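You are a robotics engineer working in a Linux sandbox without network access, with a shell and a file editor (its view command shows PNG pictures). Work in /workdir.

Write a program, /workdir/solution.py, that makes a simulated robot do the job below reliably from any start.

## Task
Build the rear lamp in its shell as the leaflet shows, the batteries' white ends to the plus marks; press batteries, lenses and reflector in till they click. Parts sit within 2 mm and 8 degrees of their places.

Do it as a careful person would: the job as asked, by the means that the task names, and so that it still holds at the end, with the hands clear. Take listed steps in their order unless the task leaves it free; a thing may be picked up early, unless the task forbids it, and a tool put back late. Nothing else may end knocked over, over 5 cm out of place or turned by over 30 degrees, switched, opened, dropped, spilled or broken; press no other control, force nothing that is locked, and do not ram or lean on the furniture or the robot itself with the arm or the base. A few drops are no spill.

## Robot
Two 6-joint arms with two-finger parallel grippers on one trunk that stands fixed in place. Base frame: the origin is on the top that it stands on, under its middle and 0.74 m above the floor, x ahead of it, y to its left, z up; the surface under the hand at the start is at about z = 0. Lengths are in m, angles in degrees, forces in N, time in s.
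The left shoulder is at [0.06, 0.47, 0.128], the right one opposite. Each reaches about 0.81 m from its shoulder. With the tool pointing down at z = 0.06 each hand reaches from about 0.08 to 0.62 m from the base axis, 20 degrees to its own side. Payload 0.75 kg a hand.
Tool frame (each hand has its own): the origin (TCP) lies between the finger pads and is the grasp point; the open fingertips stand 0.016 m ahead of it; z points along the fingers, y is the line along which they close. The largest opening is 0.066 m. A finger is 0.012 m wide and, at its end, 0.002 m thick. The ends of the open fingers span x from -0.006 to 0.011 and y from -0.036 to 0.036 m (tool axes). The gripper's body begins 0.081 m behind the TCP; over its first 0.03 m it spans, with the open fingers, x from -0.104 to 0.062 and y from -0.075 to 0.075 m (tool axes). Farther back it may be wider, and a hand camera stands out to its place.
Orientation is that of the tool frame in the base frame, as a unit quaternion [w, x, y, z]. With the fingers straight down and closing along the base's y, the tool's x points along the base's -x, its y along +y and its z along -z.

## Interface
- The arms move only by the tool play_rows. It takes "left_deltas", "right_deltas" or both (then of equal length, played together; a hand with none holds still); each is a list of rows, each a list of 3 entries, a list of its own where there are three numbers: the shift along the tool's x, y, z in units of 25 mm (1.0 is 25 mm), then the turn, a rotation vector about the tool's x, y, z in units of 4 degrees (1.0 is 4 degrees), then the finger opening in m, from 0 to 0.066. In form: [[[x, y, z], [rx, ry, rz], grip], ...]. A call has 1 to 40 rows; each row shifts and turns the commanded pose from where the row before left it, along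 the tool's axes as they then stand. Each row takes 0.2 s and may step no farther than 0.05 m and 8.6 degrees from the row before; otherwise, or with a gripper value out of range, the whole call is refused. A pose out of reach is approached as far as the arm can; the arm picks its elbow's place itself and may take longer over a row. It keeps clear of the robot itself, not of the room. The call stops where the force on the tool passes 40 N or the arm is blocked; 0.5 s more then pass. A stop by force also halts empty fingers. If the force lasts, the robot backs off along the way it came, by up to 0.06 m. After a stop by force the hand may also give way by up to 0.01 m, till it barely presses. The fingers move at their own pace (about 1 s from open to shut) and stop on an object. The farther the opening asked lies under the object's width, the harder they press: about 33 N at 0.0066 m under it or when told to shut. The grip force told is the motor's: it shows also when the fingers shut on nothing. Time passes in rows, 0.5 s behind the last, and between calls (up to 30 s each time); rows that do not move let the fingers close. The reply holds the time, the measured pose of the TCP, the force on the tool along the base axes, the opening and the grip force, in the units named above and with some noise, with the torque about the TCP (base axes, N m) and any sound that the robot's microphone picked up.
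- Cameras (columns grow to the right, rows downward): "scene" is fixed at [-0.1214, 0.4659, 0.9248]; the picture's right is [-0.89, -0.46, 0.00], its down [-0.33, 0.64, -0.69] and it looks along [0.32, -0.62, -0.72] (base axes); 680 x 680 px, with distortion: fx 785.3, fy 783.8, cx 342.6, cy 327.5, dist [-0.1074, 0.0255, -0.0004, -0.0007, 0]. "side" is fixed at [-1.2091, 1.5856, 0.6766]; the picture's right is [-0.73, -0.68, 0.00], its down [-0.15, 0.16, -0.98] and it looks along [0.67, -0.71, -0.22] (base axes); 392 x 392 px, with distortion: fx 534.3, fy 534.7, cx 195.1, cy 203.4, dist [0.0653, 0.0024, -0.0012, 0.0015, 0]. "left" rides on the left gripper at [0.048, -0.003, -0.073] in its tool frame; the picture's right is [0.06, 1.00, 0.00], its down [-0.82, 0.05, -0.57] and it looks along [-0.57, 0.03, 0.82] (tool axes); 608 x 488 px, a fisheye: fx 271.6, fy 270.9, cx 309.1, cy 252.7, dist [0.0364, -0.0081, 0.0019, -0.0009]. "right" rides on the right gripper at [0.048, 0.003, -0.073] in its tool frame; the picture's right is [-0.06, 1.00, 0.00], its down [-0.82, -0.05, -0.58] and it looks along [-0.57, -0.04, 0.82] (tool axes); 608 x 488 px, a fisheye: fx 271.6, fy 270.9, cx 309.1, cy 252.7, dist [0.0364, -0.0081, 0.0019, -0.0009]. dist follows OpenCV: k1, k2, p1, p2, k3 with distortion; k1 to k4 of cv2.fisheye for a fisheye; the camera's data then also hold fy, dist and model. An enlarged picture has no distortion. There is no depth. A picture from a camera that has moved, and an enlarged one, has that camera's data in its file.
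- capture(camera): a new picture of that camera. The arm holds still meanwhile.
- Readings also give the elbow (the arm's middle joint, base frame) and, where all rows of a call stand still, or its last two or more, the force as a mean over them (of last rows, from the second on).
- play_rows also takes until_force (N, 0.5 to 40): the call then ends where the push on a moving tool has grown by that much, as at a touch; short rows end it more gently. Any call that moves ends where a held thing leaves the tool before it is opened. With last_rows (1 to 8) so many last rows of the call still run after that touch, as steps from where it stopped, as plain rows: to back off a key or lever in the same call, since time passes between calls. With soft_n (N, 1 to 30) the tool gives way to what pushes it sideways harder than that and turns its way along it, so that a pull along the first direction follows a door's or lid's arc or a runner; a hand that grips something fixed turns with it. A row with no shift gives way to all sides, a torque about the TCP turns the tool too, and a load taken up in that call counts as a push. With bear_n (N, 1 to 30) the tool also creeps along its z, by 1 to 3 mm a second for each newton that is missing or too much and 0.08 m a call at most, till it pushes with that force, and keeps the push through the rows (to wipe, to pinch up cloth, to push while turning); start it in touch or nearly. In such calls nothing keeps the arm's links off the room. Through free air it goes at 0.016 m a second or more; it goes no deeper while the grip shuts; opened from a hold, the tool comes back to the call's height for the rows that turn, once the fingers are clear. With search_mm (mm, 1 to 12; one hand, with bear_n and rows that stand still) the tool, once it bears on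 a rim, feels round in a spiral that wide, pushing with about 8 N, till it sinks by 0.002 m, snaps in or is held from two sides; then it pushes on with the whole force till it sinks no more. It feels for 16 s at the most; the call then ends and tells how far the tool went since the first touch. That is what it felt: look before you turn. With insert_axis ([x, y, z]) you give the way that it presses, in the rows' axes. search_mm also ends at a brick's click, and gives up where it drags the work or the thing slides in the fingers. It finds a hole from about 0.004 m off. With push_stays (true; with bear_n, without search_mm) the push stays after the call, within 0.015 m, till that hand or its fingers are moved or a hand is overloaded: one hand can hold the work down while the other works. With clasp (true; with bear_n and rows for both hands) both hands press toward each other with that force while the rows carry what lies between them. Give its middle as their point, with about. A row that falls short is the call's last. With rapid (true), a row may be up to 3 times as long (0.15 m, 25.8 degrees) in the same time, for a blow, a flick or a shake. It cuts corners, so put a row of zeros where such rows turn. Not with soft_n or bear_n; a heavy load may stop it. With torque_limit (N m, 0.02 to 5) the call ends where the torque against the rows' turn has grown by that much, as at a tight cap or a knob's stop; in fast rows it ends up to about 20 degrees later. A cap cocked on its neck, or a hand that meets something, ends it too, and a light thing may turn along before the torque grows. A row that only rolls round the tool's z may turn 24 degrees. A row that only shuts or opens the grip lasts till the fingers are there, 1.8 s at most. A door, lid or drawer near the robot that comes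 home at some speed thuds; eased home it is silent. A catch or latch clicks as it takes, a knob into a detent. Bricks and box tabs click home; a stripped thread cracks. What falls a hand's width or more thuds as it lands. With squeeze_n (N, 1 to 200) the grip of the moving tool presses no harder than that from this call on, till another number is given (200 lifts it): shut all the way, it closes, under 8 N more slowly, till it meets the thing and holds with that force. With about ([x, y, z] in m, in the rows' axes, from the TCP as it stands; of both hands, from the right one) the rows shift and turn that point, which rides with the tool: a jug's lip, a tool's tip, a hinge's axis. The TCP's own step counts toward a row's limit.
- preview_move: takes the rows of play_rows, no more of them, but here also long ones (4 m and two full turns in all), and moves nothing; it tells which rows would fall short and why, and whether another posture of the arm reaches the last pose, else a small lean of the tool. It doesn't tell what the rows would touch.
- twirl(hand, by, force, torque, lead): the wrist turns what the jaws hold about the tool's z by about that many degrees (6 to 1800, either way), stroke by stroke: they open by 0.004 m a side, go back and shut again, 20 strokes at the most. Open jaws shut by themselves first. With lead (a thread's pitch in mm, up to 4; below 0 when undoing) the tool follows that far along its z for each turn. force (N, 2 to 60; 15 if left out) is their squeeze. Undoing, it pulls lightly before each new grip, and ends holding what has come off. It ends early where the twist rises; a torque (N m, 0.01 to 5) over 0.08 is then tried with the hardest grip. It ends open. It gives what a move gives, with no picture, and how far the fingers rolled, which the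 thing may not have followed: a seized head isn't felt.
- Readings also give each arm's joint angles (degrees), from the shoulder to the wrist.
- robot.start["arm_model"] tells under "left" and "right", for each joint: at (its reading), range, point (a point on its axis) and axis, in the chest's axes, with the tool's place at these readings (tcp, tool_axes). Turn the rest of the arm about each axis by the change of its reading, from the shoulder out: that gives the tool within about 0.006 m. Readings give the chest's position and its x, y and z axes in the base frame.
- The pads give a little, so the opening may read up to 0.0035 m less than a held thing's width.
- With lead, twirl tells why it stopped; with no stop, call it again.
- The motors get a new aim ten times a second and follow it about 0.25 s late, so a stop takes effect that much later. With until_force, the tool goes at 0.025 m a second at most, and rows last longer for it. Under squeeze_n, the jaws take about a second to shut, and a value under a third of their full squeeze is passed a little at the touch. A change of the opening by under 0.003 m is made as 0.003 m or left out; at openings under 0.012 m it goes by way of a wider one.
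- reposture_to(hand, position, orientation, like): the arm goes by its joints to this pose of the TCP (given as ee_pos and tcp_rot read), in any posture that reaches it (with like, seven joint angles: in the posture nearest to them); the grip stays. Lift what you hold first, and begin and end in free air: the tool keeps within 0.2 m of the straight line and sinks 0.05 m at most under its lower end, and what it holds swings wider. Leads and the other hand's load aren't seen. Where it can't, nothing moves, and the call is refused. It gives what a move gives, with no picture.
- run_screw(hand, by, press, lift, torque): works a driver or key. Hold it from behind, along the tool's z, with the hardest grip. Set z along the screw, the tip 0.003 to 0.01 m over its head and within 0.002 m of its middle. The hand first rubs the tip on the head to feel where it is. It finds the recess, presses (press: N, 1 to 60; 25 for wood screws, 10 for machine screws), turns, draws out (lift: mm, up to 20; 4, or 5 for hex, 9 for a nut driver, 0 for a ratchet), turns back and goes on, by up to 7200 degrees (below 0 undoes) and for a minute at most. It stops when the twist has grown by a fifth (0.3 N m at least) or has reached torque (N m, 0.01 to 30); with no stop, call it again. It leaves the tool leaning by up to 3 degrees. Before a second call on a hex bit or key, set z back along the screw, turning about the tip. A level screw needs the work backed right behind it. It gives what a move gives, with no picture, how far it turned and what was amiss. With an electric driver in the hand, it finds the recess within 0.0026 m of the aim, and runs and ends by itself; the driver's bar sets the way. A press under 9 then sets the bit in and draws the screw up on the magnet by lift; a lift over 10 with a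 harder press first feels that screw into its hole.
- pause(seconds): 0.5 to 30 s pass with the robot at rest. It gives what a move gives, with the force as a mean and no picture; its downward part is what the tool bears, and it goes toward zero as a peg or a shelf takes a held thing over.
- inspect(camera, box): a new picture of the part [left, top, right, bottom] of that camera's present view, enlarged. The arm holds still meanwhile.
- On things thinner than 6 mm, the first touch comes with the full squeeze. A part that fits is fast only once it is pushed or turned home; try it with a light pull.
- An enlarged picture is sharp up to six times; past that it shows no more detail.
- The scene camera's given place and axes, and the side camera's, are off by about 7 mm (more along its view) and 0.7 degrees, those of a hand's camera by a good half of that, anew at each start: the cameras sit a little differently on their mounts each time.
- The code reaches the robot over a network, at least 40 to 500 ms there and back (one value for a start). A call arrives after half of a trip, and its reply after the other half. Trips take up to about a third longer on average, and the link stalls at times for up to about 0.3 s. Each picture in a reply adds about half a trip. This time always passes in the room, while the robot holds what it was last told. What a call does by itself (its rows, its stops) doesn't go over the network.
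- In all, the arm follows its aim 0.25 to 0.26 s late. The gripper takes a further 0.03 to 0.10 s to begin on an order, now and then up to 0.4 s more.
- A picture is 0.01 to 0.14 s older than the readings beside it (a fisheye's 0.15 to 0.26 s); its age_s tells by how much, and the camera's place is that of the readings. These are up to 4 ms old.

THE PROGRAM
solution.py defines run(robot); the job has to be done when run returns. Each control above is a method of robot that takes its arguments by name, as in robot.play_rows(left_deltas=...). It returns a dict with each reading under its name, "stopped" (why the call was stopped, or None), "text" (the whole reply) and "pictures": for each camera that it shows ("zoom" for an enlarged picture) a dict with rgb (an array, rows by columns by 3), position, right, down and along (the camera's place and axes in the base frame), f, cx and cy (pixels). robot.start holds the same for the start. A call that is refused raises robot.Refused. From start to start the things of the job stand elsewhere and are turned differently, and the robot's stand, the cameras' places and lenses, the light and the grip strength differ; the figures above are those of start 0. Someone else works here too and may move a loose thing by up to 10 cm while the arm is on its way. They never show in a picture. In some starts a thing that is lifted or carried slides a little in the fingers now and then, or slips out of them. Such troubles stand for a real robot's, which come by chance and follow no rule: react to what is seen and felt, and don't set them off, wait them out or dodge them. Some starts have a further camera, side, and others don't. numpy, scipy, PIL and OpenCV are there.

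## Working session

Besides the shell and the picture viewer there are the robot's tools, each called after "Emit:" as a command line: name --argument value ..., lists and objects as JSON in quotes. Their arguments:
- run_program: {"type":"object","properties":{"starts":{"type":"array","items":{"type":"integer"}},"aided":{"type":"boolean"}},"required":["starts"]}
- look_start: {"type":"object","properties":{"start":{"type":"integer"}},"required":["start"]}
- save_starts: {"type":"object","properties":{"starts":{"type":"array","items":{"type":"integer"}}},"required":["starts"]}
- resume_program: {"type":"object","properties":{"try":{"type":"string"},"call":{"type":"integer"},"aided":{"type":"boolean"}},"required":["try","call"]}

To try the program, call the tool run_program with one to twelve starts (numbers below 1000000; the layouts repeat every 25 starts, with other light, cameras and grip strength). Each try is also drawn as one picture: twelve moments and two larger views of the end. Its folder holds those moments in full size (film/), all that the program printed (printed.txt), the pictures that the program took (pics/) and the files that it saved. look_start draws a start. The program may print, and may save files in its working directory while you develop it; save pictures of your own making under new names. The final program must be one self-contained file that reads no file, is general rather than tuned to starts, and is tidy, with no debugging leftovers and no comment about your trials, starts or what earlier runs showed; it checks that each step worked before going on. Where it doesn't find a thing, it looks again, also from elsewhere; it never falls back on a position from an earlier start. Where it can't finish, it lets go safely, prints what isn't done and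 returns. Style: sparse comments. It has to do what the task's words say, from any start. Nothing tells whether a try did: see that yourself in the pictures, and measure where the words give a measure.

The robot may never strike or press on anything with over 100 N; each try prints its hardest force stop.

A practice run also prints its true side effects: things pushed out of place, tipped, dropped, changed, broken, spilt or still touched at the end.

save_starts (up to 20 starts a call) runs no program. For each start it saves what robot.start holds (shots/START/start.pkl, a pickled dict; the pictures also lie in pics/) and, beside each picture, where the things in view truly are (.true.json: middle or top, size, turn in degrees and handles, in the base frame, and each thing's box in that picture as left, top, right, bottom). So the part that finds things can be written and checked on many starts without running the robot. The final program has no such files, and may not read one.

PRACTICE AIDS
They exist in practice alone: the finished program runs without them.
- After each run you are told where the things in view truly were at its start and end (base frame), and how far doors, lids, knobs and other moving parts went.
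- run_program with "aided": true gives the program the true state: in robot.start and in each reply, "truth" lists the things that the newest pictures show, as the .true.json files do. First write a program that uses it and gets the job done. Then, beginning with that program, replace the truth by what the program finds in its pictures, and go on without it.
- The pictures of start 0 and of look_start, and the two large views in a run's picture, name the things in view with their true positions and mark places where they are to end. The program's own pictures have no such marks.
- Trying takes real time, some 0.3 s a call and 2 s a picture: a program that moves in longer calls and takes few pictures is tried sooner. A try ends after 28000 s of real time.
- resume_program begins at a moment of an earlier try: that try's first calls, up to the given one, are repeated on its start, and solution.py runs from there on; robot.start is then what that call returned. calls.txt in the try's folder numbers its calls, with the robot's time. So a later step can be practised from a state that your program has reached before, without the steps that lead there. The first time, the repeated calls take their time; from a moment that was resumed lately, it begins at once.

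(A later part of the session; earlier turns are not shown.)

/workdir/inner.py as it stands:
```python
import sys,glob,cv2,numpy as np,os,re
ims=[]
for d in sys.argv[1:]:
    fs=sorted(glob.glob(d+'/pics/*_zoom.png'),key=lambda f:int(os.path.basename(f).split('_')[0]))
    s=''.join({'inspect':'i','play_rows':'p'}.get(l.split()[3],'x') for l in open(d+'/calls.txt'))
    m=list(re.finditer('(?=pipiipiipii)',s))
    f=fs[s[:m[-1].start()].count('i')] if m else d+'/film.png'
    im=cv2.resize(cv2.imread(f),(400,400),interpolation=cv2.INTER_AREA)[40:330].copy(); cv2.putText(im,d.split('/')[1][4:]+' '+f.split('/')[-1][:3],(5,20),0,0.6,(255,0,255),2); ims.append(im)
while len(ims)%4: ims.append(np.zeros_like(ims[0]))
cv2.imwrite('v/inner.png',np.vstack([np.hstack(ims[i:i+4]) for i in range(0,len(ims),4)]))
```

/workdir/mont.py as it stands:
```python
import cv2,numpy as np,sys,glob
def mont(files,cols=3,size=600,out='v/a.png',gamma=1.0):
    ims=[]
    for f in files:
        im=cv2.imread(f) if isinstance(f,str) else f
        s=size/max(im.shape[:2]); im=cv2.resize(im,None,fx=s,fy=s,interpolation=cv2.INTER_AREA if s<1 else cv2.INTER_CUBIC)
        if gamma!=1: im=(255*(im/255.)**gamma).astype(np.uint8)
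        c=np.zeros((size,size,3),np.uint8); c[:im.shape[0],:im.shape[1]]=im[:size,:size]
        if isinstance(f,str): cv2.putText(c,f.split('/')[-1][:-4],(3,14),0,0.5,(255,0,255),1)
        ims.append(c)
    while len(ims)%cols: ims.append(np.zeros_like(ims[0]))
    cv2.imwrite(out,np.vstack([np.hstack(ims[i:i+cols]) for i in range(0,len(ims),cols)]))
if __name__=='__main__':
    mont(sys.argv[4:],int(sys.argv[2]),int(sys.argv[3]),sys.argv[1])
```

Emit:
run_program --starts '[287,288,289,290,291,292,293,294,295,296,297,298]'

```text
start 287: the program ran to its end; ended at 748 s after 469 calls; force stops 0; side effects: none; picture: runs/098_start287/film.png
truly, at the start (base frame, m): circuit board middle [0.125, -0.085, 0.006], turned -61.0 degrees; mirror cup middle [0.359, -0.06, 0.009], turned -65.0 degrees; mirror cup middle [0.244, -0.188, 0.009], turned 83.0 degrees; lamp button middle [0.354, -0.134, 0.01], turned 161.0 degrees; battery middle [0.232, -0.297, 0.009], turned -59.0 degrees; side lens middle [0.416, -0.401, 0.007], turned 71.0 degrees; battery middle [0.222, -0.364, 0.009], turned -98.0 degrees; side lens middle [0.415, -0.201, 0.007], turned 97.0 degrees; lamp lens middle [0.115, -0.29, 0.011], turned 152.0 degrees; reflector middle [0.431, -0.054, 0.015], turned 128.0 degrees; lamp shell middle [0.33, -0.26, 0.012], turned -90.0 degrees; new jockey wheel middle [0.238, 0.305, 0.015], turned -90.0 degrees; leaflet middle [0.62, -0.267, 0.133], turned -88.0 degrees; sixteen-tooth cog middle [0.168, 0.66, 0.021], turned -90.0 degrees; new jockey wheel middle [0.238, 0.22, 0.015], turned -90.0 degrees; cage plate middle [0.44, 0.172, 0.014], turned -90.0 degrees
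truly, at the end (base frame, m): circuit board middle [0.344, -0.26, 0.018], turned -90.0 degrees; mirror cup middle [0.344, -0.282, 0.019], turned 69.0 degrees; lamp button middle [0.344, -0.26, 0.027], turned -93.0 degrees; battery middle [0.317, -0.284, 0.017], turned -90.0 degrees; side lens middle [0.33, -0.198, 0.018], turned 90.0 degrees; battery middle [0.317, -0.235, 0.016], turned -90.0 degrees; side lens middle [0.33, -0.321, 0.018], turned -90.0 degrees; lamp lens middle [0.344, -0.26, 0.018], turned -90.0 degrees; reflector middle [0.317, -0.26, 0.018], turned 90.0 degrees; lamp shell middle [0.33, -0.26, 0.012], turned -90.0 degrees; new jockey wheel middle [0.238, 0.305, 0.015], turned -90.0 degrees; leaflet middle [0.62, -0.267, 0.133], turned -88.0 degrees; sixteen-tooth cog middle [0.168, 0.66, 0.021], turned -90.0 degrees; new jockey wheel middle [0.238, 0.22, 0.015], turned -90.0 degrees; cage plate middle [0.44, 0.172, 0.014], turned -90.0 degrees; leaflet middle [0.629, 0.2, 0.133], turned -90.0 degrees
The rear lamp is built.

start 288: the program ran to its end; ended at 1067 s after 584 calls; force stops 0; side effects: none; picture: runs/098_start288/film.png
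truly, at the start (base frame, m): circuit board middle [0.165, -0.224, 0.008], turned 62.0 degrees; mirror cup middle [0.334, -0.497, 0.005], turned -72.0 degrees; mirror cup middle [0.314, -0.372, 0.009], turned 91.0 degrees; lamp button middle [0.259, -0.156, 0.01], turned -134.0 degrees; battery middle [0.233, -0.337, 0.009], turned -93.0 degrees; side lens middle [0.456, -0.227, 0.007], turned -30.0 degrees; battery middle [0.25, -0.276, 0.009], turned -100.0 degrees; side lens middle [0.164, -0.121, 0.003], turned -91.0 degrees; lamp lens middle [0.353, -0.039, 0.015], turned 96.0 degrees; reflector middle [0.429, -0.331, 0.015], turned -103.0 degrees; scrap tray middle [0.295, 0.082, 0.011], turned -90.0 degrees; thumb nut middle [0.277, 0.188, 0.013], turned -90.0 degrees; worn jockey wheel middle [0.47, 0.053, 0.003], turned -90.0 degrees; lamp shell middle [0.33, -0.21, 0.012], turned -90.0 degrees; thumb nut middle [0.222, 0.188, 0.013], turned -90.0 degrees; worn jockey wheel middle [0.47, 0.115, 0.003], turned -90.0 degrees
truly, at the end (base frame, m): circuit board middle [0.344, -0.209, 0.018], turned -90.0 degrees; mirror cup middle [0.344, -0.231, 0.019], turned 168.0 degrees; mirror cup middle [0.345, -0.187, 0.019], turned -149.0 degrees; lamp button middle [0.344, -0.209, 0.027], turned -119.0 degrees; battery middle [0.317, -0.185, 0.016], turned -90.0 degrees; side lens middle [0.33, -0.271, 0.018], turned -90.0 degrees; battery middle [0.316, -0.234, 0.016], turned -90.0 degrees; side lens middle [0.33, -0.148, 0.018], turned 90.0 degrees; lamp lens middle [0.344, -0.21, 0.018], turned 90.0 degrees; reflector middle [0.316, -0.21, 0.018], turned -90.0 degrees; new jockey wheel middle [0.238, 0.355, 0.015], turned -90.0 degrees; lamp shell middle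 [0.33, -0.21, 0.012], turned -90.0 degrees; new jockey wheel middle [0.238, 0.27, 0.015], turned -90.0 degrees; thumb nut middle [0.277, 0.188, 0.013], turned -90.0 degrees; thumb nut middle [0.222, 0.188, 0.013], turned -90.0 degrees; cage plate middle [0.44, 0.222, 0.014], turned -90.0 degrees
The rear lamp is built.

start 289: the program ran to its end; ended at 1193 s after 684 calls; force stops 0; side effects: none; picture: runs/098_start289/film.png
truly, at the start (base frame, m): circuit board middle [0.103, -0.235, 0.006], turned 113.0 degrees; mirror cup middle [0.291, 0.001, 0.007], turned -57.0 degrees; mirror cup middle [0.265, -0.042, 0.009], turned -126.0 degrees; lamp button middle [0.249, -0.187, 0.01], turned -27.0 degrees; battery middle [0.346, -0.347, 0.009], turned -98.0 degrees; side lens middle [0.428, -0.255, 0.007], turned 33.0 degrees; battery middle [0.313, -0.341, 0.009], turned -84.0 degrees; side lens middle [0.508, -0.003, 0.003], turned 78.0 degrees; lamp lens middle [0.423, -0.119, 0.015], turned -91.0 degrees; reflector middle [0.296, -0.085, 0.015], turned 180.0 degrees; scrap tray middle [0.295, 0.082, 0.011], turned -90.0 degrees; lamp shell middle [0.33, -0.21, 0.012], turned -90.0 degrees; thumb nut middle [0.277, 0.188, 0.013], turned -90.0 degrees; worn jockey wheel middle [0.47, 0.053, 0.003], turned -90.0 degrees; thumb nut middle [0.222, 0.188, 0.013], turned -90.0 degrees; worn jockey wheel middle [0.47, 0.115, 0.003], turned -90.0 degrees
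truly, at the end (base frame, m): circuit board middle [0.344, -0.209, 0.018], turned -90.0 degrees; mirror cup middle [0.345, -0.187, 0.019], turned -35.0 degrees; mirror cup middle [0.345, -0.231, 0.019], turned 146.0 degrees; lamp button middle [0.344, -0.209, 0.027], turned -23.0 degrees; battery middle [0.317, -0.234, 0.017], turned -90.0 degrees; side lens middle [0.33, -0.271, 0.018], turned -90.0 degrees; battery middle [0.317, -0.185, 0.016], turned -90.0 degrees; side lens middle [0.33, -0.148, 0.018], turned -90.0 degrees; lamp lens middle [0.344, -0.21, 0.018], turned 90.0 degrees; reflector middle [0.317, -0.21, 0.018], turned -90.0 degrees; new jockey wheel middle [0.238, 0.355, 0.015], turned -90.0 degrees; lamp shell middle [0.33, -0.21, 0.012], turned -90.0 degrees; new jockey wheel middle [0.238, 0.27, 0.015], turned -90.0 degrees; thumb nut middle [0.277, 0.188, 0.013], turned -90.0 degrees; thumb nut middle [0.222, 0.188, 0.013], turned -90.0 degrees; cage plate middle [0.44, 0.222, 0.014], turned -90.0 degrees
Trying again: something is in the way of the fingers.
Trying again: the arm stopped: stopped in row 10 (right hand): the held thing left the tool; the commanded pose is now the measured one.
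The rear lamp is built.

start 290: the program ran to its end; ended at 1016 s after 582 calls; force stops 0; side effects: none; picture: runs/098_start290/film.png
truly, at the start (base frame, m): circuit board middle [0.25, -0.26, 0.01], turned 108.0 degrees; mirror cup middle [0.273, -0.01, 0.009], turned -109.0 degrees; mirror cup middle [0.237, -0.007, 0.009], turned -169.0 degrees; lamp button middle [0.148, -0.284, 0.006], turned -151.0 degrees; battery middle [0.218, -0.355, 0.014], turned -90.0 degrees; side lens middle [0.421, -0.2, 0.007], turned -13.0 degrees; battery middle [0.263, -0.364, 0.014], turned -97.0 degrees; side lens middle [0.267, -0.114, 0.007], turned -178.0 degrees; lamp lens middle [0.455, -0.049, 0.015], turned 97.0 degrees; reflector middle [0.355, -0.356, 0.015], turned -156.0 degrees; lamp shell middle [0.33, -0.21, 0.012], turned -90.0 degrees; new jockey wheel middle [0.238, 0.355, 0.015], turned -90.0 degrees; cage plate middle [0.44, 0.222, 0.014], turned -90.0 degrees; new jockey wheel middle [0.238, 0.27, 0.015], turned -90.0 degrees; leaflet middle [0.615, -0.292, 0.133], turned -88.0 degrees; leaflet middle [0.629, 0.25, 0.133], turned -90.0 degrees
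truly, at the end (base frame, m): circuit board middle [0.344, -0.21, 0.018], turned -90.0 degrees; mirror cup middle [0.344, -0.232, 0.019], turned 59.0 degrees; mirror cup middle [0.345, -0.188, 0.019], turned 160.0 degrees; lamp button middle [0.344, -0.21, 0.027], turned 73.0 degrees; battery middle [0.317, -0.234, 0.016], turned -89.0 degrees; side lens middle [0.331, -0.148, 0.018], turned 90.0 degrees; battery middle [0.317, -0.185, 0.017], turned -90.0 degrees; side lens middle [0.331, -0.271, 0.018], turned -90.0 degrees; lamp lens middle [0.344, -0.21, 0.018], turned 90.0 degrees; reflector middle [0.317, -0.21, 0.018], turned -90.0 degrees; lamp shell middle [0.331, -0.21, 0.012], turned -90.0 degrees; new jockey wheel middle [0.238, 0.355, 0.015], turned -90.0 degrees; leaflet middle [0.615, -0.292, 0.133], turned -88.0 degrees; cage plate middle [0.44, 0.222, 0.014], turned -90.0 degrees; new jockey wheel middle [0.238, 0.27, 0.015], turned -90.0 degrees; leaflet middle [0.629, 0.25, 0.133], turned -90.0 degrees
Trying again: the circuit board has gone.
The rear lamp is built.

start 291: the program ran to its end; ended at 864 s after 537 calls; force stops 0; side effects: none; picture: runs/098_start291/film.png
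truly, at the start (base frame, m): circuit board middle [0.069, -0.196, 0.006], turned -139.0 degrees; mirror cup middle [0.431, -0.029, 0.009], turned 103.0 degrees; mirror cup middle [0.258, -0.224, 0.009], turned 92.0 degrees; lamp button middle [0.322, -0.109, 0.01], turned -97.0 degrees; battery middle [0.297, -0.353, 0.009], turned -102.0 degrees; side lens middle [0.387, -0.097, 0.007], turned -44.0 degrees; battery middle [0.262, -0.355, 0.014], turned -90.0 degrees; side lens middle [0.358, -0.334, 0.007], turned 47.0 degrees; lamp lens middle [0.133, -0.047, 0.011], turned 3.0 degrees; reflector middle [0.388, -0.423, 0.014], turned -126.0 degrees; scrap tray middle [0.295, 0.082, 0.011], turned -90.0 degrees; thumb nut middle [0.277, 0.188, 0.013], turned -90.0 degrees; worn jockey wheel middle [0.47, 0.053, 0.003], turned -90.0 degrees; thumb nut middle [0.222, 0.188, 0.013], turned -90.0 degrees; lamp shell middle [0.33, -0.21, 0.012], turned -90.0 degrees; worn jockey wheel middle [0.47, 0.115, 0.003], turned -90.0 degrees
truly, at the end (base frame, m): circuit board middle [0.344, -0.21, 0.018], turned -90.0 degrees; mirror cup middle [0.344, -0.188, 0.019], turned 179.0 degrees; mirror cup middle [0.344, -0.231, 0.019], turned -29.0 degrees; lamp button middle [0.344, -0.209, 0.027], turned -127.0 degrees; battery middle [0.317, -0.234, 0.016], turned -90.0 degrees; side lens middle [0.33, -0.271, 0.018], turned -90.0 degrees; battery middle [0.316, -0.185, 0.016], turned -90.0 degrees; side lens middle [0.33, -0.148, 0.018], turned 90.0 degrees; lamp lens middle [0.344, -0.21, 0.018], turned 90.0 degrees; reflector middle [0.316, -0.21, 0.018], turned 90.0 degrees; new jockey wheel middle [0.238, 0.355, 0.015], turned -90.0 degrees; lamp shell middle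 [0.33, -0.21, 0.012], turned -90.0 degrees; new jockey wheel middle [0.238, 0.27, 0.015], turned -90.0 degrees; thumb nut middle [0.277, 0.188, 0.013], turned -90.0 degrees; thumb nut middle [0.222, 0.188, 0.013], turned -90.0 degrees; cage plate middle [0.44, 0.222, 0.014], turned -90.0 degrees
The rear lamp is built.

start 292: the program ran to its end; ended at 997 s after 566 calls; force stops 0; side effects: none; picture: runs/098_start292/film.png
truly, at the start (base frame, m): circuit board middle [0.181, -0.144, 0.006], turned -90.0 degrees; mirror cup middle [0.339, -0.079, 0.009], turned 162.0 degrees; mirror cup middle [0.506, -0.063, 0.005], turned -89.0 degrees; lamp button middle [0.289, -0.442, 0.006], turned -38.0 degrees; battery middle [0.236, -0.237, 0.009], turned -105.0 degrees; side lens middle [0.185, -0.352, 0.006], turned 180.0 degrees; battery middle [0.364, -0.359, 0.009], turned -91.0 degrees; side lens middle [0.416, -0.18, 0.007], turned 138.0 degrees; lamp lens middle [0.407, -0.325, 0.015], turned 100.0 degrees; reflector middle [0.097, -0.205, 0.011], turned 126.0 degrees; new jockey wheel middle [0.238, 0.355, 0.015], turned -90.0 degrees; lamp shell middle [0.33, -0.21, 0.012], turned -90.0 degrees; cage plate middle [0.44, 0.222, 0.014], turned -90.0 degrees; new jockey wheel middle [0.238, 0.27, 0.015], turned -90.0 degrees; leaflet middle [0.629, 0.25, 0.133], turned -90.0 degrees; thumb nut middle [0.277, 0.188, 0.013], turned -90.0 degrees
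truly, at the end (base frame, m): circuit board middle [0.344, -0.209, 0.018], turned -90.0 degrees; mirror cup middle [0.345, -0.231, 0.019], turned 15.0 degrees; lamp button middle [0.344, -0.209, 0.027], turned -114.0 degrees; battery middle [0.317, -0.185, 0.016], turned -90.0 degrees; side lens middle [0.33, -0.148, 0.018], turned 90.0 degrees; battery middle [0.317, -0.234, 0.016], turned -90.0 degrees; side lens middle [0.33, -0.271, 0.018], turned -90.0 degrees; lamp lens middle [0.344, -0.21, 0.018], turned 90.0 degrees; reflector middle [0.317, -0.21, 0.018], turned -90.0 degrees; lamp shell middle [0.33, -0.21, 0.012], turned -90.0 degrees; new jockey wheel middle [0.238, 0.355, 0.015], turned -90.0 degrees; cage plate middle [0.44, 0.222, 0.014], turned -90.0 degrees; new jockey wheel middle [0.238, 0.27, 0.015], turned -90.0 degrees; leaflet middle [0.629, 0.25, 0.133], turned -90.0 degrees; leaflet middle [0.632, -0.204, 0.133], turned -91.0 degrees; thumb nut middle [0.277, 0.188, 0.013], turned -90.0 degrees
The rear lamp is built.

start 293: the program ran to its end; ended at 1433 s after 719 calls; force stops 0; side effects: none; picture: runs/098_start293/film.png
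truly, at the start (base frame, m): circuit board middle [0.139, -0.1, 0.006], turned 89.0 degrees; mirror cup middle [0.258, -0.171, 0.009], turned -149.0 degrees; mirror cup middle [0.317, -0.051, 0.009], turned 143.0 degrees; lamp button middle [0.402, -0.449, 0.006], turned 168.0 degrees; battery middle [0.235, -0.373, 0.009], turned -91.0 degrees; side lens middle [0.102, -0.296, 0.003], turned 164.0 degrees; battery middle [0.337, -0.347, 0.009], turned -104.0 degrees; side lens middle [0.259, -0.292, 0.007], turned 77.0 degrees; lamp lens middle [0.436, -0.044, 0.015], turned 77.0 degrees; reflector middle [0.458, -0.338, 0.015], turned -81.0 degrees; lamp shell middle [0.33, -0.21, 0.012], turned -90.0 degrees; new jockey wheel middle [0.238, 0.355, 0.015], turned -90.0 degrees; cage plate middle [0.44, 0.222, 0.014], turned -90.0 degrees; new jockey wheel middle [0.238, 0.27, 0.015], turned -90.0 degrees; leaflet middle [0.599, -0.299, 0.133], turned -91.0 degrees; leaflet middle [0.629, 0.25, 0.133], turned -90.0 degrees
truly, at the end (base frame, m): circuit board middle [0.344, -0.21, 0.018], turned -90.0 degrees; mirror cup middle [0.345, -0.231, 0.019], turned 16.0 degrees; mirror cup middle [0.344, -0.188, 0.019], turned -22.0 degrees; lamp button middle [0.344, -0.21, 0.027], turned -154.0 degrees; battery middle [0.317, -0.185, 0.016], turned -90.0 degrees; side lens middle [0.331, -0.148, 0.018], turned 90.0 degrees; battery middle [0.317, -0.234, 0.016], turned -90.0 degrees; side lens middle [0.331, -0.271, 0.018], turned -90.0 degrees; lamp lens middle [0.344, -0.209, 0.018], turned -90.0 degrees; reflector middle [0.317, -0.209, 0.018], turned -90.0 degrees; lamp shell middle [0.331, -0.209, 0.012], turned -90.0 degrees; new jockey wheel middle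 [0.238, 0.355, 0.015], turned -90.0 degrees; leaflet middle [0.599, -0.299, 0.133], turned -91.0 degrees; cage plate middle [0.44, 0.222, 0.014], turned -90.0 degrees; new jockey wheel middle [0.238, 0.27, 0.015], turned -90.0 degrees; leaflet middle [0.629, 0.25, 0.133], turned -90.0 degrees
The rear lamp is built.

start 294: the program ran to its end; ended at 1115 s after 639 calls; force stops 0; side effects: none; picture: runs/098_start294/film.png
truly, at the start (base frame, m): circuit board middle [0.277, -0.034, 0.015], turned -30.0 degrees; mirror cup middle [0.122, -0.072, 0.005], turned 94.0 degrees; mirror cup middle [0.297, -0.32, 0.009], turned -87.0 degrees; lamp button middle [0.41, -0.377, 0.01], turned -91.0 degrees; battery middle [0.219, -0.335, 0.014], turned -90.0 degrees; side lens middle [0.082, -0.232, 0.003], turned -77.0 degrees; battery middle [0.317, -0.37, 0.009], turned -105.0 degrees; side lens middle [0.406, -0.116, 0.007], turned 135.0 degrees; lamp lens middle [0.112, -0.164, 0.011], turned -167.0 degrees; reflector middle [0.115, -0.32, 0.011], turned 133.0 degrees; new jockey wheel middle [0.238, 0.355, 0.015], turned -90.0 degrees; cage plate middle [0.44, 0.222, 0.014], turned -90.0 degrees; new jockey wheel middle [0.238, 0.27, 0.015], turned -90.0 degrees; leaflet middle [0.629, 0.25, 0.133], turned -90.0 degrees; lamp shell middle [0.33, -0.21, 0.012], turned -90.0 degrees; leaflet middle [0.595, -0.306, 0.133], turned -94.0 degrees
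truly, at the end (base frame, m): circuit board middle [0.345, -0.21, 0.018], turned -90.0 degrees; mirror cup middle [0.345, -0.232, 0.019], turned 78.0 degrees; mirror cup middle [0.345, -0.188, 0.019], turned -12.0 degrees; lamp button middle [0.345, -0.21, 0.027], turned 119.0 degrees; battery middle [0.317, -0.185, 0.017], turned -90.0 degrees; side lens middle [0.331, -0.271, 0.018], turned -90.0 degrees; battery middle [0.317, -0.234, 0.016], turned -90.0 degrees; side lens middle [0.331, -0.148, 0.018], turned 90.0 degrees; lamp lens middle [0.344, -0.21, 0.018], turned -90.0 degrees; reflector middle [0.317, -0.21, 0.018], turned 90.0 degrees; lamp shell middle [0.331, -0.21, 0.012], turned -90.0 degrees; new jockey wheel middle [0.238, 0.355, 0.015], turned -90.0 degrees; leaflet middle [0.595, -0.306, 0.133], turned -94.0 degrees; cage plate middle [0.44, 0.222, 0.014], turned -90.0 degrees; new jockey wheel middle [0.238, 0.27, 0.015], turned -90.0 degrees; leaflet middle [0.629, 0.25, 0.133], turned -90.0 degrees
The rear lamp is built.

start 295: the program ran to its end; ended at 892 s after 557 calls; force stops 0; side effects: none; picture: runs/098_start295/film.png
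truly, at the start (base frame, m): circuit board middle [0.169, -0.211, 0.006], turned -83.0 degrees; mirror cup middle [0.252, -0.276, 0.009], turned 45.0 degrees; mirror cup middle [0.406, -0.25, 0.009], turned -71.0 degrees; lamp button middle [0.264, -0.074, 0.01], turned -161.0 degrees; battery middle [0.218, -0.355, 0.014], turned -90.0 degrees; side lens middle [0.407, -0.187, 0.007], turned -48.0 degrees; battery middle [0.332, -0.348, 0.009], turned -67.0 degrees; side lens middle [0.437, -0.405, 0.007], turned -78.0 degrees; lamp lens middle [0.421, -0.085, 0.015], turned -68.0 degrees; reflector middle [0.296, -0.427, 0.014], turned -21.0 degrees; lamp shell middle [0.33, -0.21, 0.012], turned -90.0 degrees; new jockey wheel middle [0.238, 0.355, 0.015], turned -90.0 degrees; cage plate middle [0.44, 0.222, 0.014], turned -90.0 degrees; new jockey wheel middle [0.238, 0.27, 0.015], turned -90.0 degrees; leaflet middle [0.629, 0.25, 0.133], turned -90.0 degrees; leaflet middle [0.613, -0.231, 0.133], turned -87.0 degrees
truly, at the end (base frame, m): circuit board middle [0.345, -0.209, 0.018], turned -90.0 degrees; mirror cup middle [0.345, -0.231, 0.019], turned 0.0 degrees; mirror cup middle [0.345, -0.187, 0.019], turned -130.0 degrees; lamp button middle [0.345, -0.209, 0.027], turned -42.0 degrees; battery middle [0.317, -0.185, 0.017], turned -89.0 degrees; side lens middle [0.331, -0.148, 0.018], turned 90.0 degrees; battery middle [0.317, -0.234, 0.016], turned -90.0 degrees; side lens middle [0.331, -0.271, 0.018], turned -90.0 degrees; lamp lens middle [0.344, -0.209, 0.018], turned -90.0 degrees; reflector middle [0.317, -0.209, 0.018], turned -90.0 degrees; lamp shell middle [0.331, -0.209, 0.012], turned -90.0 degrees; new jockey wheel middle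 [0.238, 0.355, 0.015], turned -90.0 degrees; cage plate middle [0.44, 0.222, 0.014], turned -90.0 degrees; new jockey wheel middle [0.238, 0.27, 0.015], turned -90.0 degrees; leaflet middle [0.613, -0.231, 0.133], turned -87.0 degrees; leaflet middle [0.629, 0.25, 0.133], turned -90.0 degrees
The rear lamp is built.

start 296: the program ran to its end; ended at 929 s after 520 calls; force stops 0; side effects: none; picture: runs/098_start296/film.png
truly, at the start (base frame, m): circuit board middle [0.189, -0.139, 0.016], turned -113.0 degrees; mirror cup middle [0.224, -0.272, 0.009], turned -11.0 degrees; mirror cup middle [0.109, -0.123, 0.005], turned 161.0 degrees; lamp button middle [0.356, -0.254, 0.01], turned -9.0 degrees; battery middle [0.18, -0.285, 0.009], turned -111.0 degrees; side lens middle [0.363, -0.217, 0.007], turned -92.0 degrees; battery middle [0.263, -0.397, 0.009], turned -71.0 degrees; side lens middle [0.37, -0.151, 0.007], turned 130.0 degrees; lamp lens middle [0.359, -0.071, 0.015], turned 26.0 degrees; reflector middle [0.339, -0.454, 0.015], turned 55.0 degrees; scrap tray middle [0.245, 0.032, 0.011], turned -90.0 degrees; worn jockey wheel middle [0.42, 0.003, 0.003], turned -90.0 degrees; thumb nut middle [0.227, 0.138, 0.013], turned -90.0 degrees; worn jockey wheel middle [0.42, 0.065, 0.003], turned -90.0 degrees; thumb nut middle [0.172, 0.138, 0.013], turned -90.0 degrees; cage plate middle [0.39, 0.172, 0.014], turned -90.0 degrees
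truly, at the end (base frame, m): circuit board middle [0.294, -0.26, 0.018], turned -90.0 degrees; mirror cup middle [0.294, -0.237, 0.019], turned 51.0 degrees; mirror cup middle [0.294, -0.281, 0.019], turned 132.0 degrees; lamp button middle [0.294, -0.259, 0.027], turned 112.0 degrees; battery middle [0.267, -0.235, 0.016], turned -90.0 degrees; side lens middle [0.28, -0.198, 0.018], turned 90.0 degrees; battery middle [0.266, -0.284, 0.016], turned -90.0 degrees; side lens middle [0.28, -0.321, 0.018], turned -90.0 degrees; lamp lens middle [0.294, -0.26, 0.018], turned 90.0 degrees; reflector middle [0.266, -0.26, 0.018], turned 90.0 degrees; lamp shell middle [0.28, -0.26, 0.012], turned -90.0 degrees; new jockey wheel middle [0.188, 0.305, 0.015], turned -90.0 degrees; leaflet middle [0.544, -0.281, 0.133], turned -90.0 degrees; new jockey wheel middle [0.188, 0.22, 0.015], turned -90.0 degrees; cage plate middle [0.39, 0.172, 0.014], turned -90.0 degrees; thumb nut middle [0.227, 0.138, 0.013], turned -90.0 degrees
The rear lamp is built.

start 297: the program ran to its end; ended at 876 s after 552 calls; force stops 0; side effects: none; picture: runs/098_start297/film.png
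truly, at the start (base frame, m): circuit board middle [0.322, -0.08, 0.016], turned -55.0 degrees; mirror cup middle [0.224, -0.194, 0.009], turned 73.0 degrees; mirror cup middle [0.402, 0.042, 0.005], turned -32.0 degrees; lamp button middle [0.423, 0.01, 0.006], turned 92.0 degrees; battery middle [0.237, -0.291, 0.009], turned -82.0 degrees; side lens middle [0.406, -0.242, 0.007], turned 14.0 degrees; battery middle [0.38, -0.349, 0.009], turned -86.0 degrees; side lens middle [0.436, -0.184, 0.007], turned -115.0 degrees; lamp lens middle [0.413, -0.084, 0.015], turned 80.0 degrees; reflector middle [0.113, -0.29, 0.011], turned 142.0 degrees; scrap tray middle [0.295, 0.082, 0.011], turned -90.0 degrees; thumb nut middle [0.277, 0.188, 0.013], turned -90.0 degrees; thumb nut middle [0.222, 0.188, 0.013], turned -90.0 degrees; worn jockey wheel middle [0.47, 0.053, 0.003], turned -90.0 degrees; lamp shell middle [0.33, -0.21, 0.012], turned -90.0 degrees; worn jockey wheel middle [0.47, 0.115, 0.003], turned -90.0 degrees
truly, at the end (base frame, m): circuit board middle [0.344, -0.209, 0.018], turned -90.0 degrees; mirror cup middle [0.344, -0.187, 0.019], turned 28.0 degrees; mirror cup middle [0.345, -0.231, 0.019], turned -1.0 degrees; lamp button middle [0.344, -0.209, 0.027], turned 137.0 degrees; battery middle [0.317, -0.185, 0.016], turned -90.0 degrees; side lens middle [0.33, -0.148, 0.018], turned 90.0 degrees; battery middle [0.317, -0.234, 0.016], turned -89.0 degrees; side lens middle [0.331, -0.271, 0.018], turned -90.0 degrees; lamp lens middle [0.344, -0.209, 0.018], turned 90.0 degrees; reflector middle [0.317, -0.209, 0.018], turned -90.0 degrees; new jockey wheel middle [0.238, 0.355, 0.015], turned -90.0 degrees; lamp shell middle [0.33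, -0.209, 0.012], turned -90.0 degrees; new jockey wheel middle [0.238, 0.27, 0.015], turned -90.0 degrees; thumb nut middle [0.277, 0.188, 0.013], turned -90.0 degrees; thumb nut middle [0.222, 0.188, 0.013], turned -90.0 degrees; leaflet middle [0.598, -0.242, 0.133], turned -93.0 degrees
The rear lamp is built.

start 298: the program ran to its end; ended at 1000 s after 606 calls; force stops 0; side effects: none; picture: runs/098_start298/film.png
truly, at the start (base frame, m): circuit board middle [0.184, -0.086, 0.01], turned -9.0 degrees; mirror cup middle [0.355, 0.006, 0.005], turned 34.0 degrees; mirror cup middle [0.094, -0.072, 0.005], turned -43.0 degrees; lamp button middle [0.305, -0.312, 0.01], turned 103.0 degrees; battery middle [0.245, -0.268, 0.009], turned -87.0 degrees; side lens middle [0.422, -0.119, 0.007], turned -80.0 degrees; battery middle [0.262, -0.355, 0.014], turned -90.0 degrees; side lens middle [0.43, -0.041, 0.007], turned 122.0 degrees; lamp lens middle [0.422, -0.255, 0.015], turned 85.0 degrees; reflector middle [0.34, -0.421, 0.015], turned 103.0 degrees; scrap tray middle [0.295, 0.082, 0.011], turned -90.0 degrees; thumb nut middle [0.277, 0.188, 0.013], turned -90.0 degrees; lamp shell middle [0.33, -0.21, 0.012], turned -90.0 degrees; worn jockey wheel middle [0.47, 0.053, 0.003], turned -90.0 degrees; thumb nut middle [0.222, 0.188, 0.013], turned -90.0 degrees; worn jockey wheel middle [0.47, 0.115, 0.003], turned -90.0 degrees
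truly, at the end (base frame, m): circuit board middle [0.344, -0.21, 0.018], turned -90.0 degrees; mirror cup middle [0.344, -0.232, 0.019], turned 17.0 degrees; mirror cup middle [0.344, -0.188, 0.019], turned 139.0 degrees; lamp button middle [0.344, -0.21, 0.027], turned 88.0 degrees; battery middle [0.317, -0.234, 0.016], turned -90.0 degrees; side lens middle [0.33, -0.148, 0.018], turned 90.0 degrees; battery middle [0.317, -0.185, 0.017], turned -90.0 degrees; side lens middle [0.33, -0.271, 0.018], turned -90.0 degrees; lamp lens middle [0.344, -0.21, 0.018], turned 90.0 degrees; reflector middle [0.317, -0.21, 0.018], turned 90.0 degrees; new jockey wheel middle [0.238, 0.355, 0.015], turned -90.0 degrees; lamp shell middle [0.33, -0.21, 0.012], turned -90.0 degrees; new jockey wheel middle [0.238, 0.27, 0.015], turned -90.0 degrees; thumb nut middle [0.277, 0.188, 0.013], turned -90.0 degrees; thumb nut middle [0.222, 0.188, 0.013], turned -90.0 degrees; cage plate middle [0.44, 0.222, 0.014], turned -90.0 degrees
Trying again: the reflector has gone.
The rear lamp is built.
```

```bash
cd /workdir; python3 inner.py runs/098_start*; grep -n "left the tool" runs/098_start289/calls.txt | cut -c1-200; head -3 runs/098_start289/calls.txt
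```

```text
1 4.3 s play_rows
2 7.5 s play_rows
3 7.6 s inspect
```

View /workdir/v/inner.png

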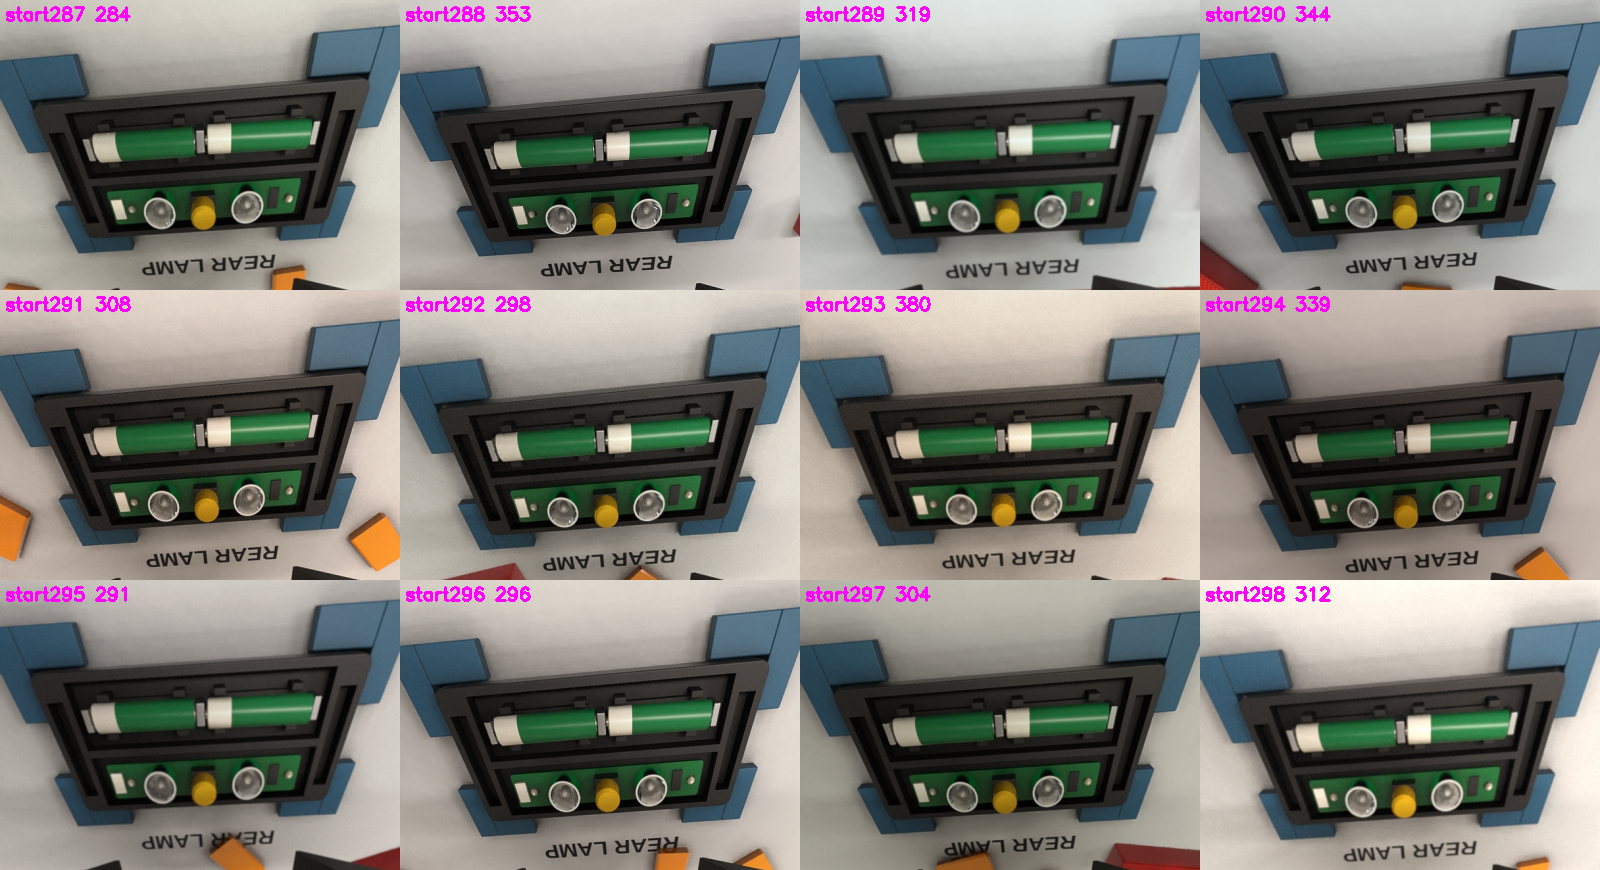

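View /workdir/runs/098_start289/film.png

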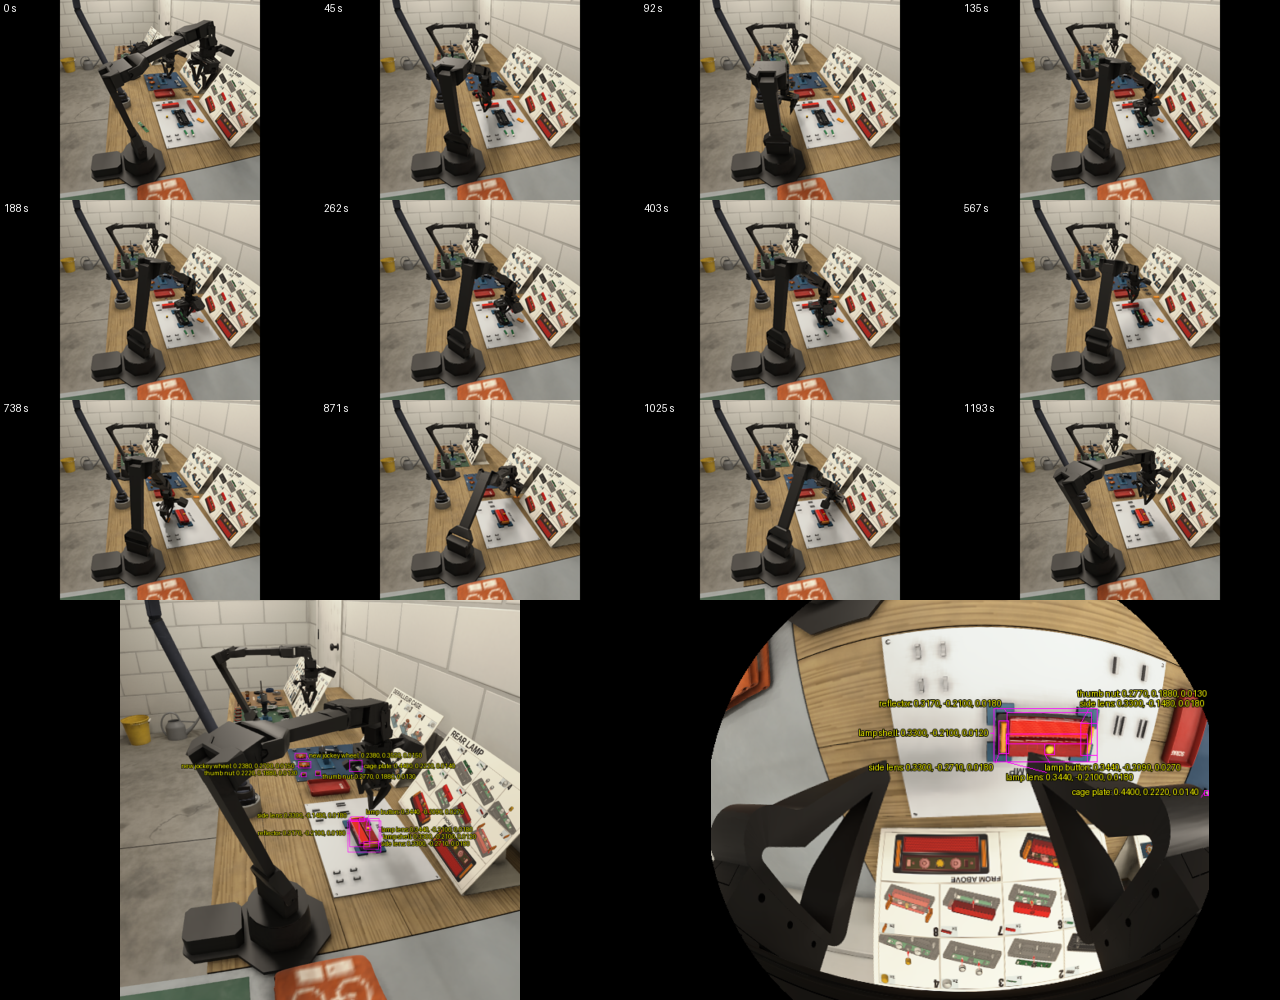

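```bash
cd /workdir && awk '$4=="inspect" && $1>440 {printf "%s(%d) ", $1, $2}' runs/098_start289/calls.txt; cat pic.py | head -20
```

```text
454(759) 457(764) 464(774) 466(780) 467(780) 473(790) 474(790) 489(816) 498(832) 499(833) 513(862) 514(862) 516(870) 518(876) 520(879) 522(882) 525(890) 538(914) 540(923) 542(928) 544(930) 546(934) 549(946) 558(961) 564(972) 566(977) 568(980) 570(983) 572(986) 574(989) 576(992) 578(995) 580(999) 582(1004) 584(1007) 586(1010) 589(1018) 600(1034) 603(1047) 628(1092) 630(1097) 633(1101) 640(1111) 642(1117) 643(1118) 648(1126) 649(1126) 660(1145) 666(1157) 667(1158) 682(1189) 683(1189) import sys,glob,os,subprocess
d,cols,size=sys.argv[1:4]
fs=sorted(glob.glob(d+'/pics/*_zoom.png'),key=lambda f:int(os.path.basename(f).split('_')[0]))
calls=[int(l.split()[0]) for l in open(d+'/calls.txt') if l.split()[3]=='inspect']
m=dict(zip(calls,fs))
sel=[m[int(c)] for c in sys.argv[4:]]
print([(c,os.path.basename(f)[:-9]) for c,f in zip(sys.argv[4:],sel)])
subprocess.run(['python3','mont.py','v/a.png',cols,size]+sel)
```

```bash
cd /workdir && python3 pic.py runs/098_start289 5 300 473 489 498 499 513 514 516 518 525 538 549 558 564 566 589 600 603 628 630 640 >/dev/null; sed -n '500,526p' runs/098_start289/calls.txt | tr '\n' ';'
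```

```text
500 837.3 s play_rows;501 839.2 s play_rows;502 841.0 s play_rows;503 842.9 s play_rows;504 844.8 s play_rows;505 846.7 s play_rows;506 848.6 s play_rows;507 850.4 s play_rows;508 852.3 s play_rows;509 854.2 s play_rows;510 855.9 s play_rows;511 857.9 s play_rows;512 862.1 s play_rows;513 862.2 s inspect;514 862.6 s inspect;515 870.7 s play_rows;516 870.9 s inspect;517 876.2 s play_rows;518 876.4 s inspect;519 879.2 s play_rows;520 879.4 s inspect;521 882.6 s play_rows;522 882.8 s inspect;523 885.2 s preview_move;524 890.3 s play_rows;525 890.5 s inspect;526 892.7 s play_rows;
```

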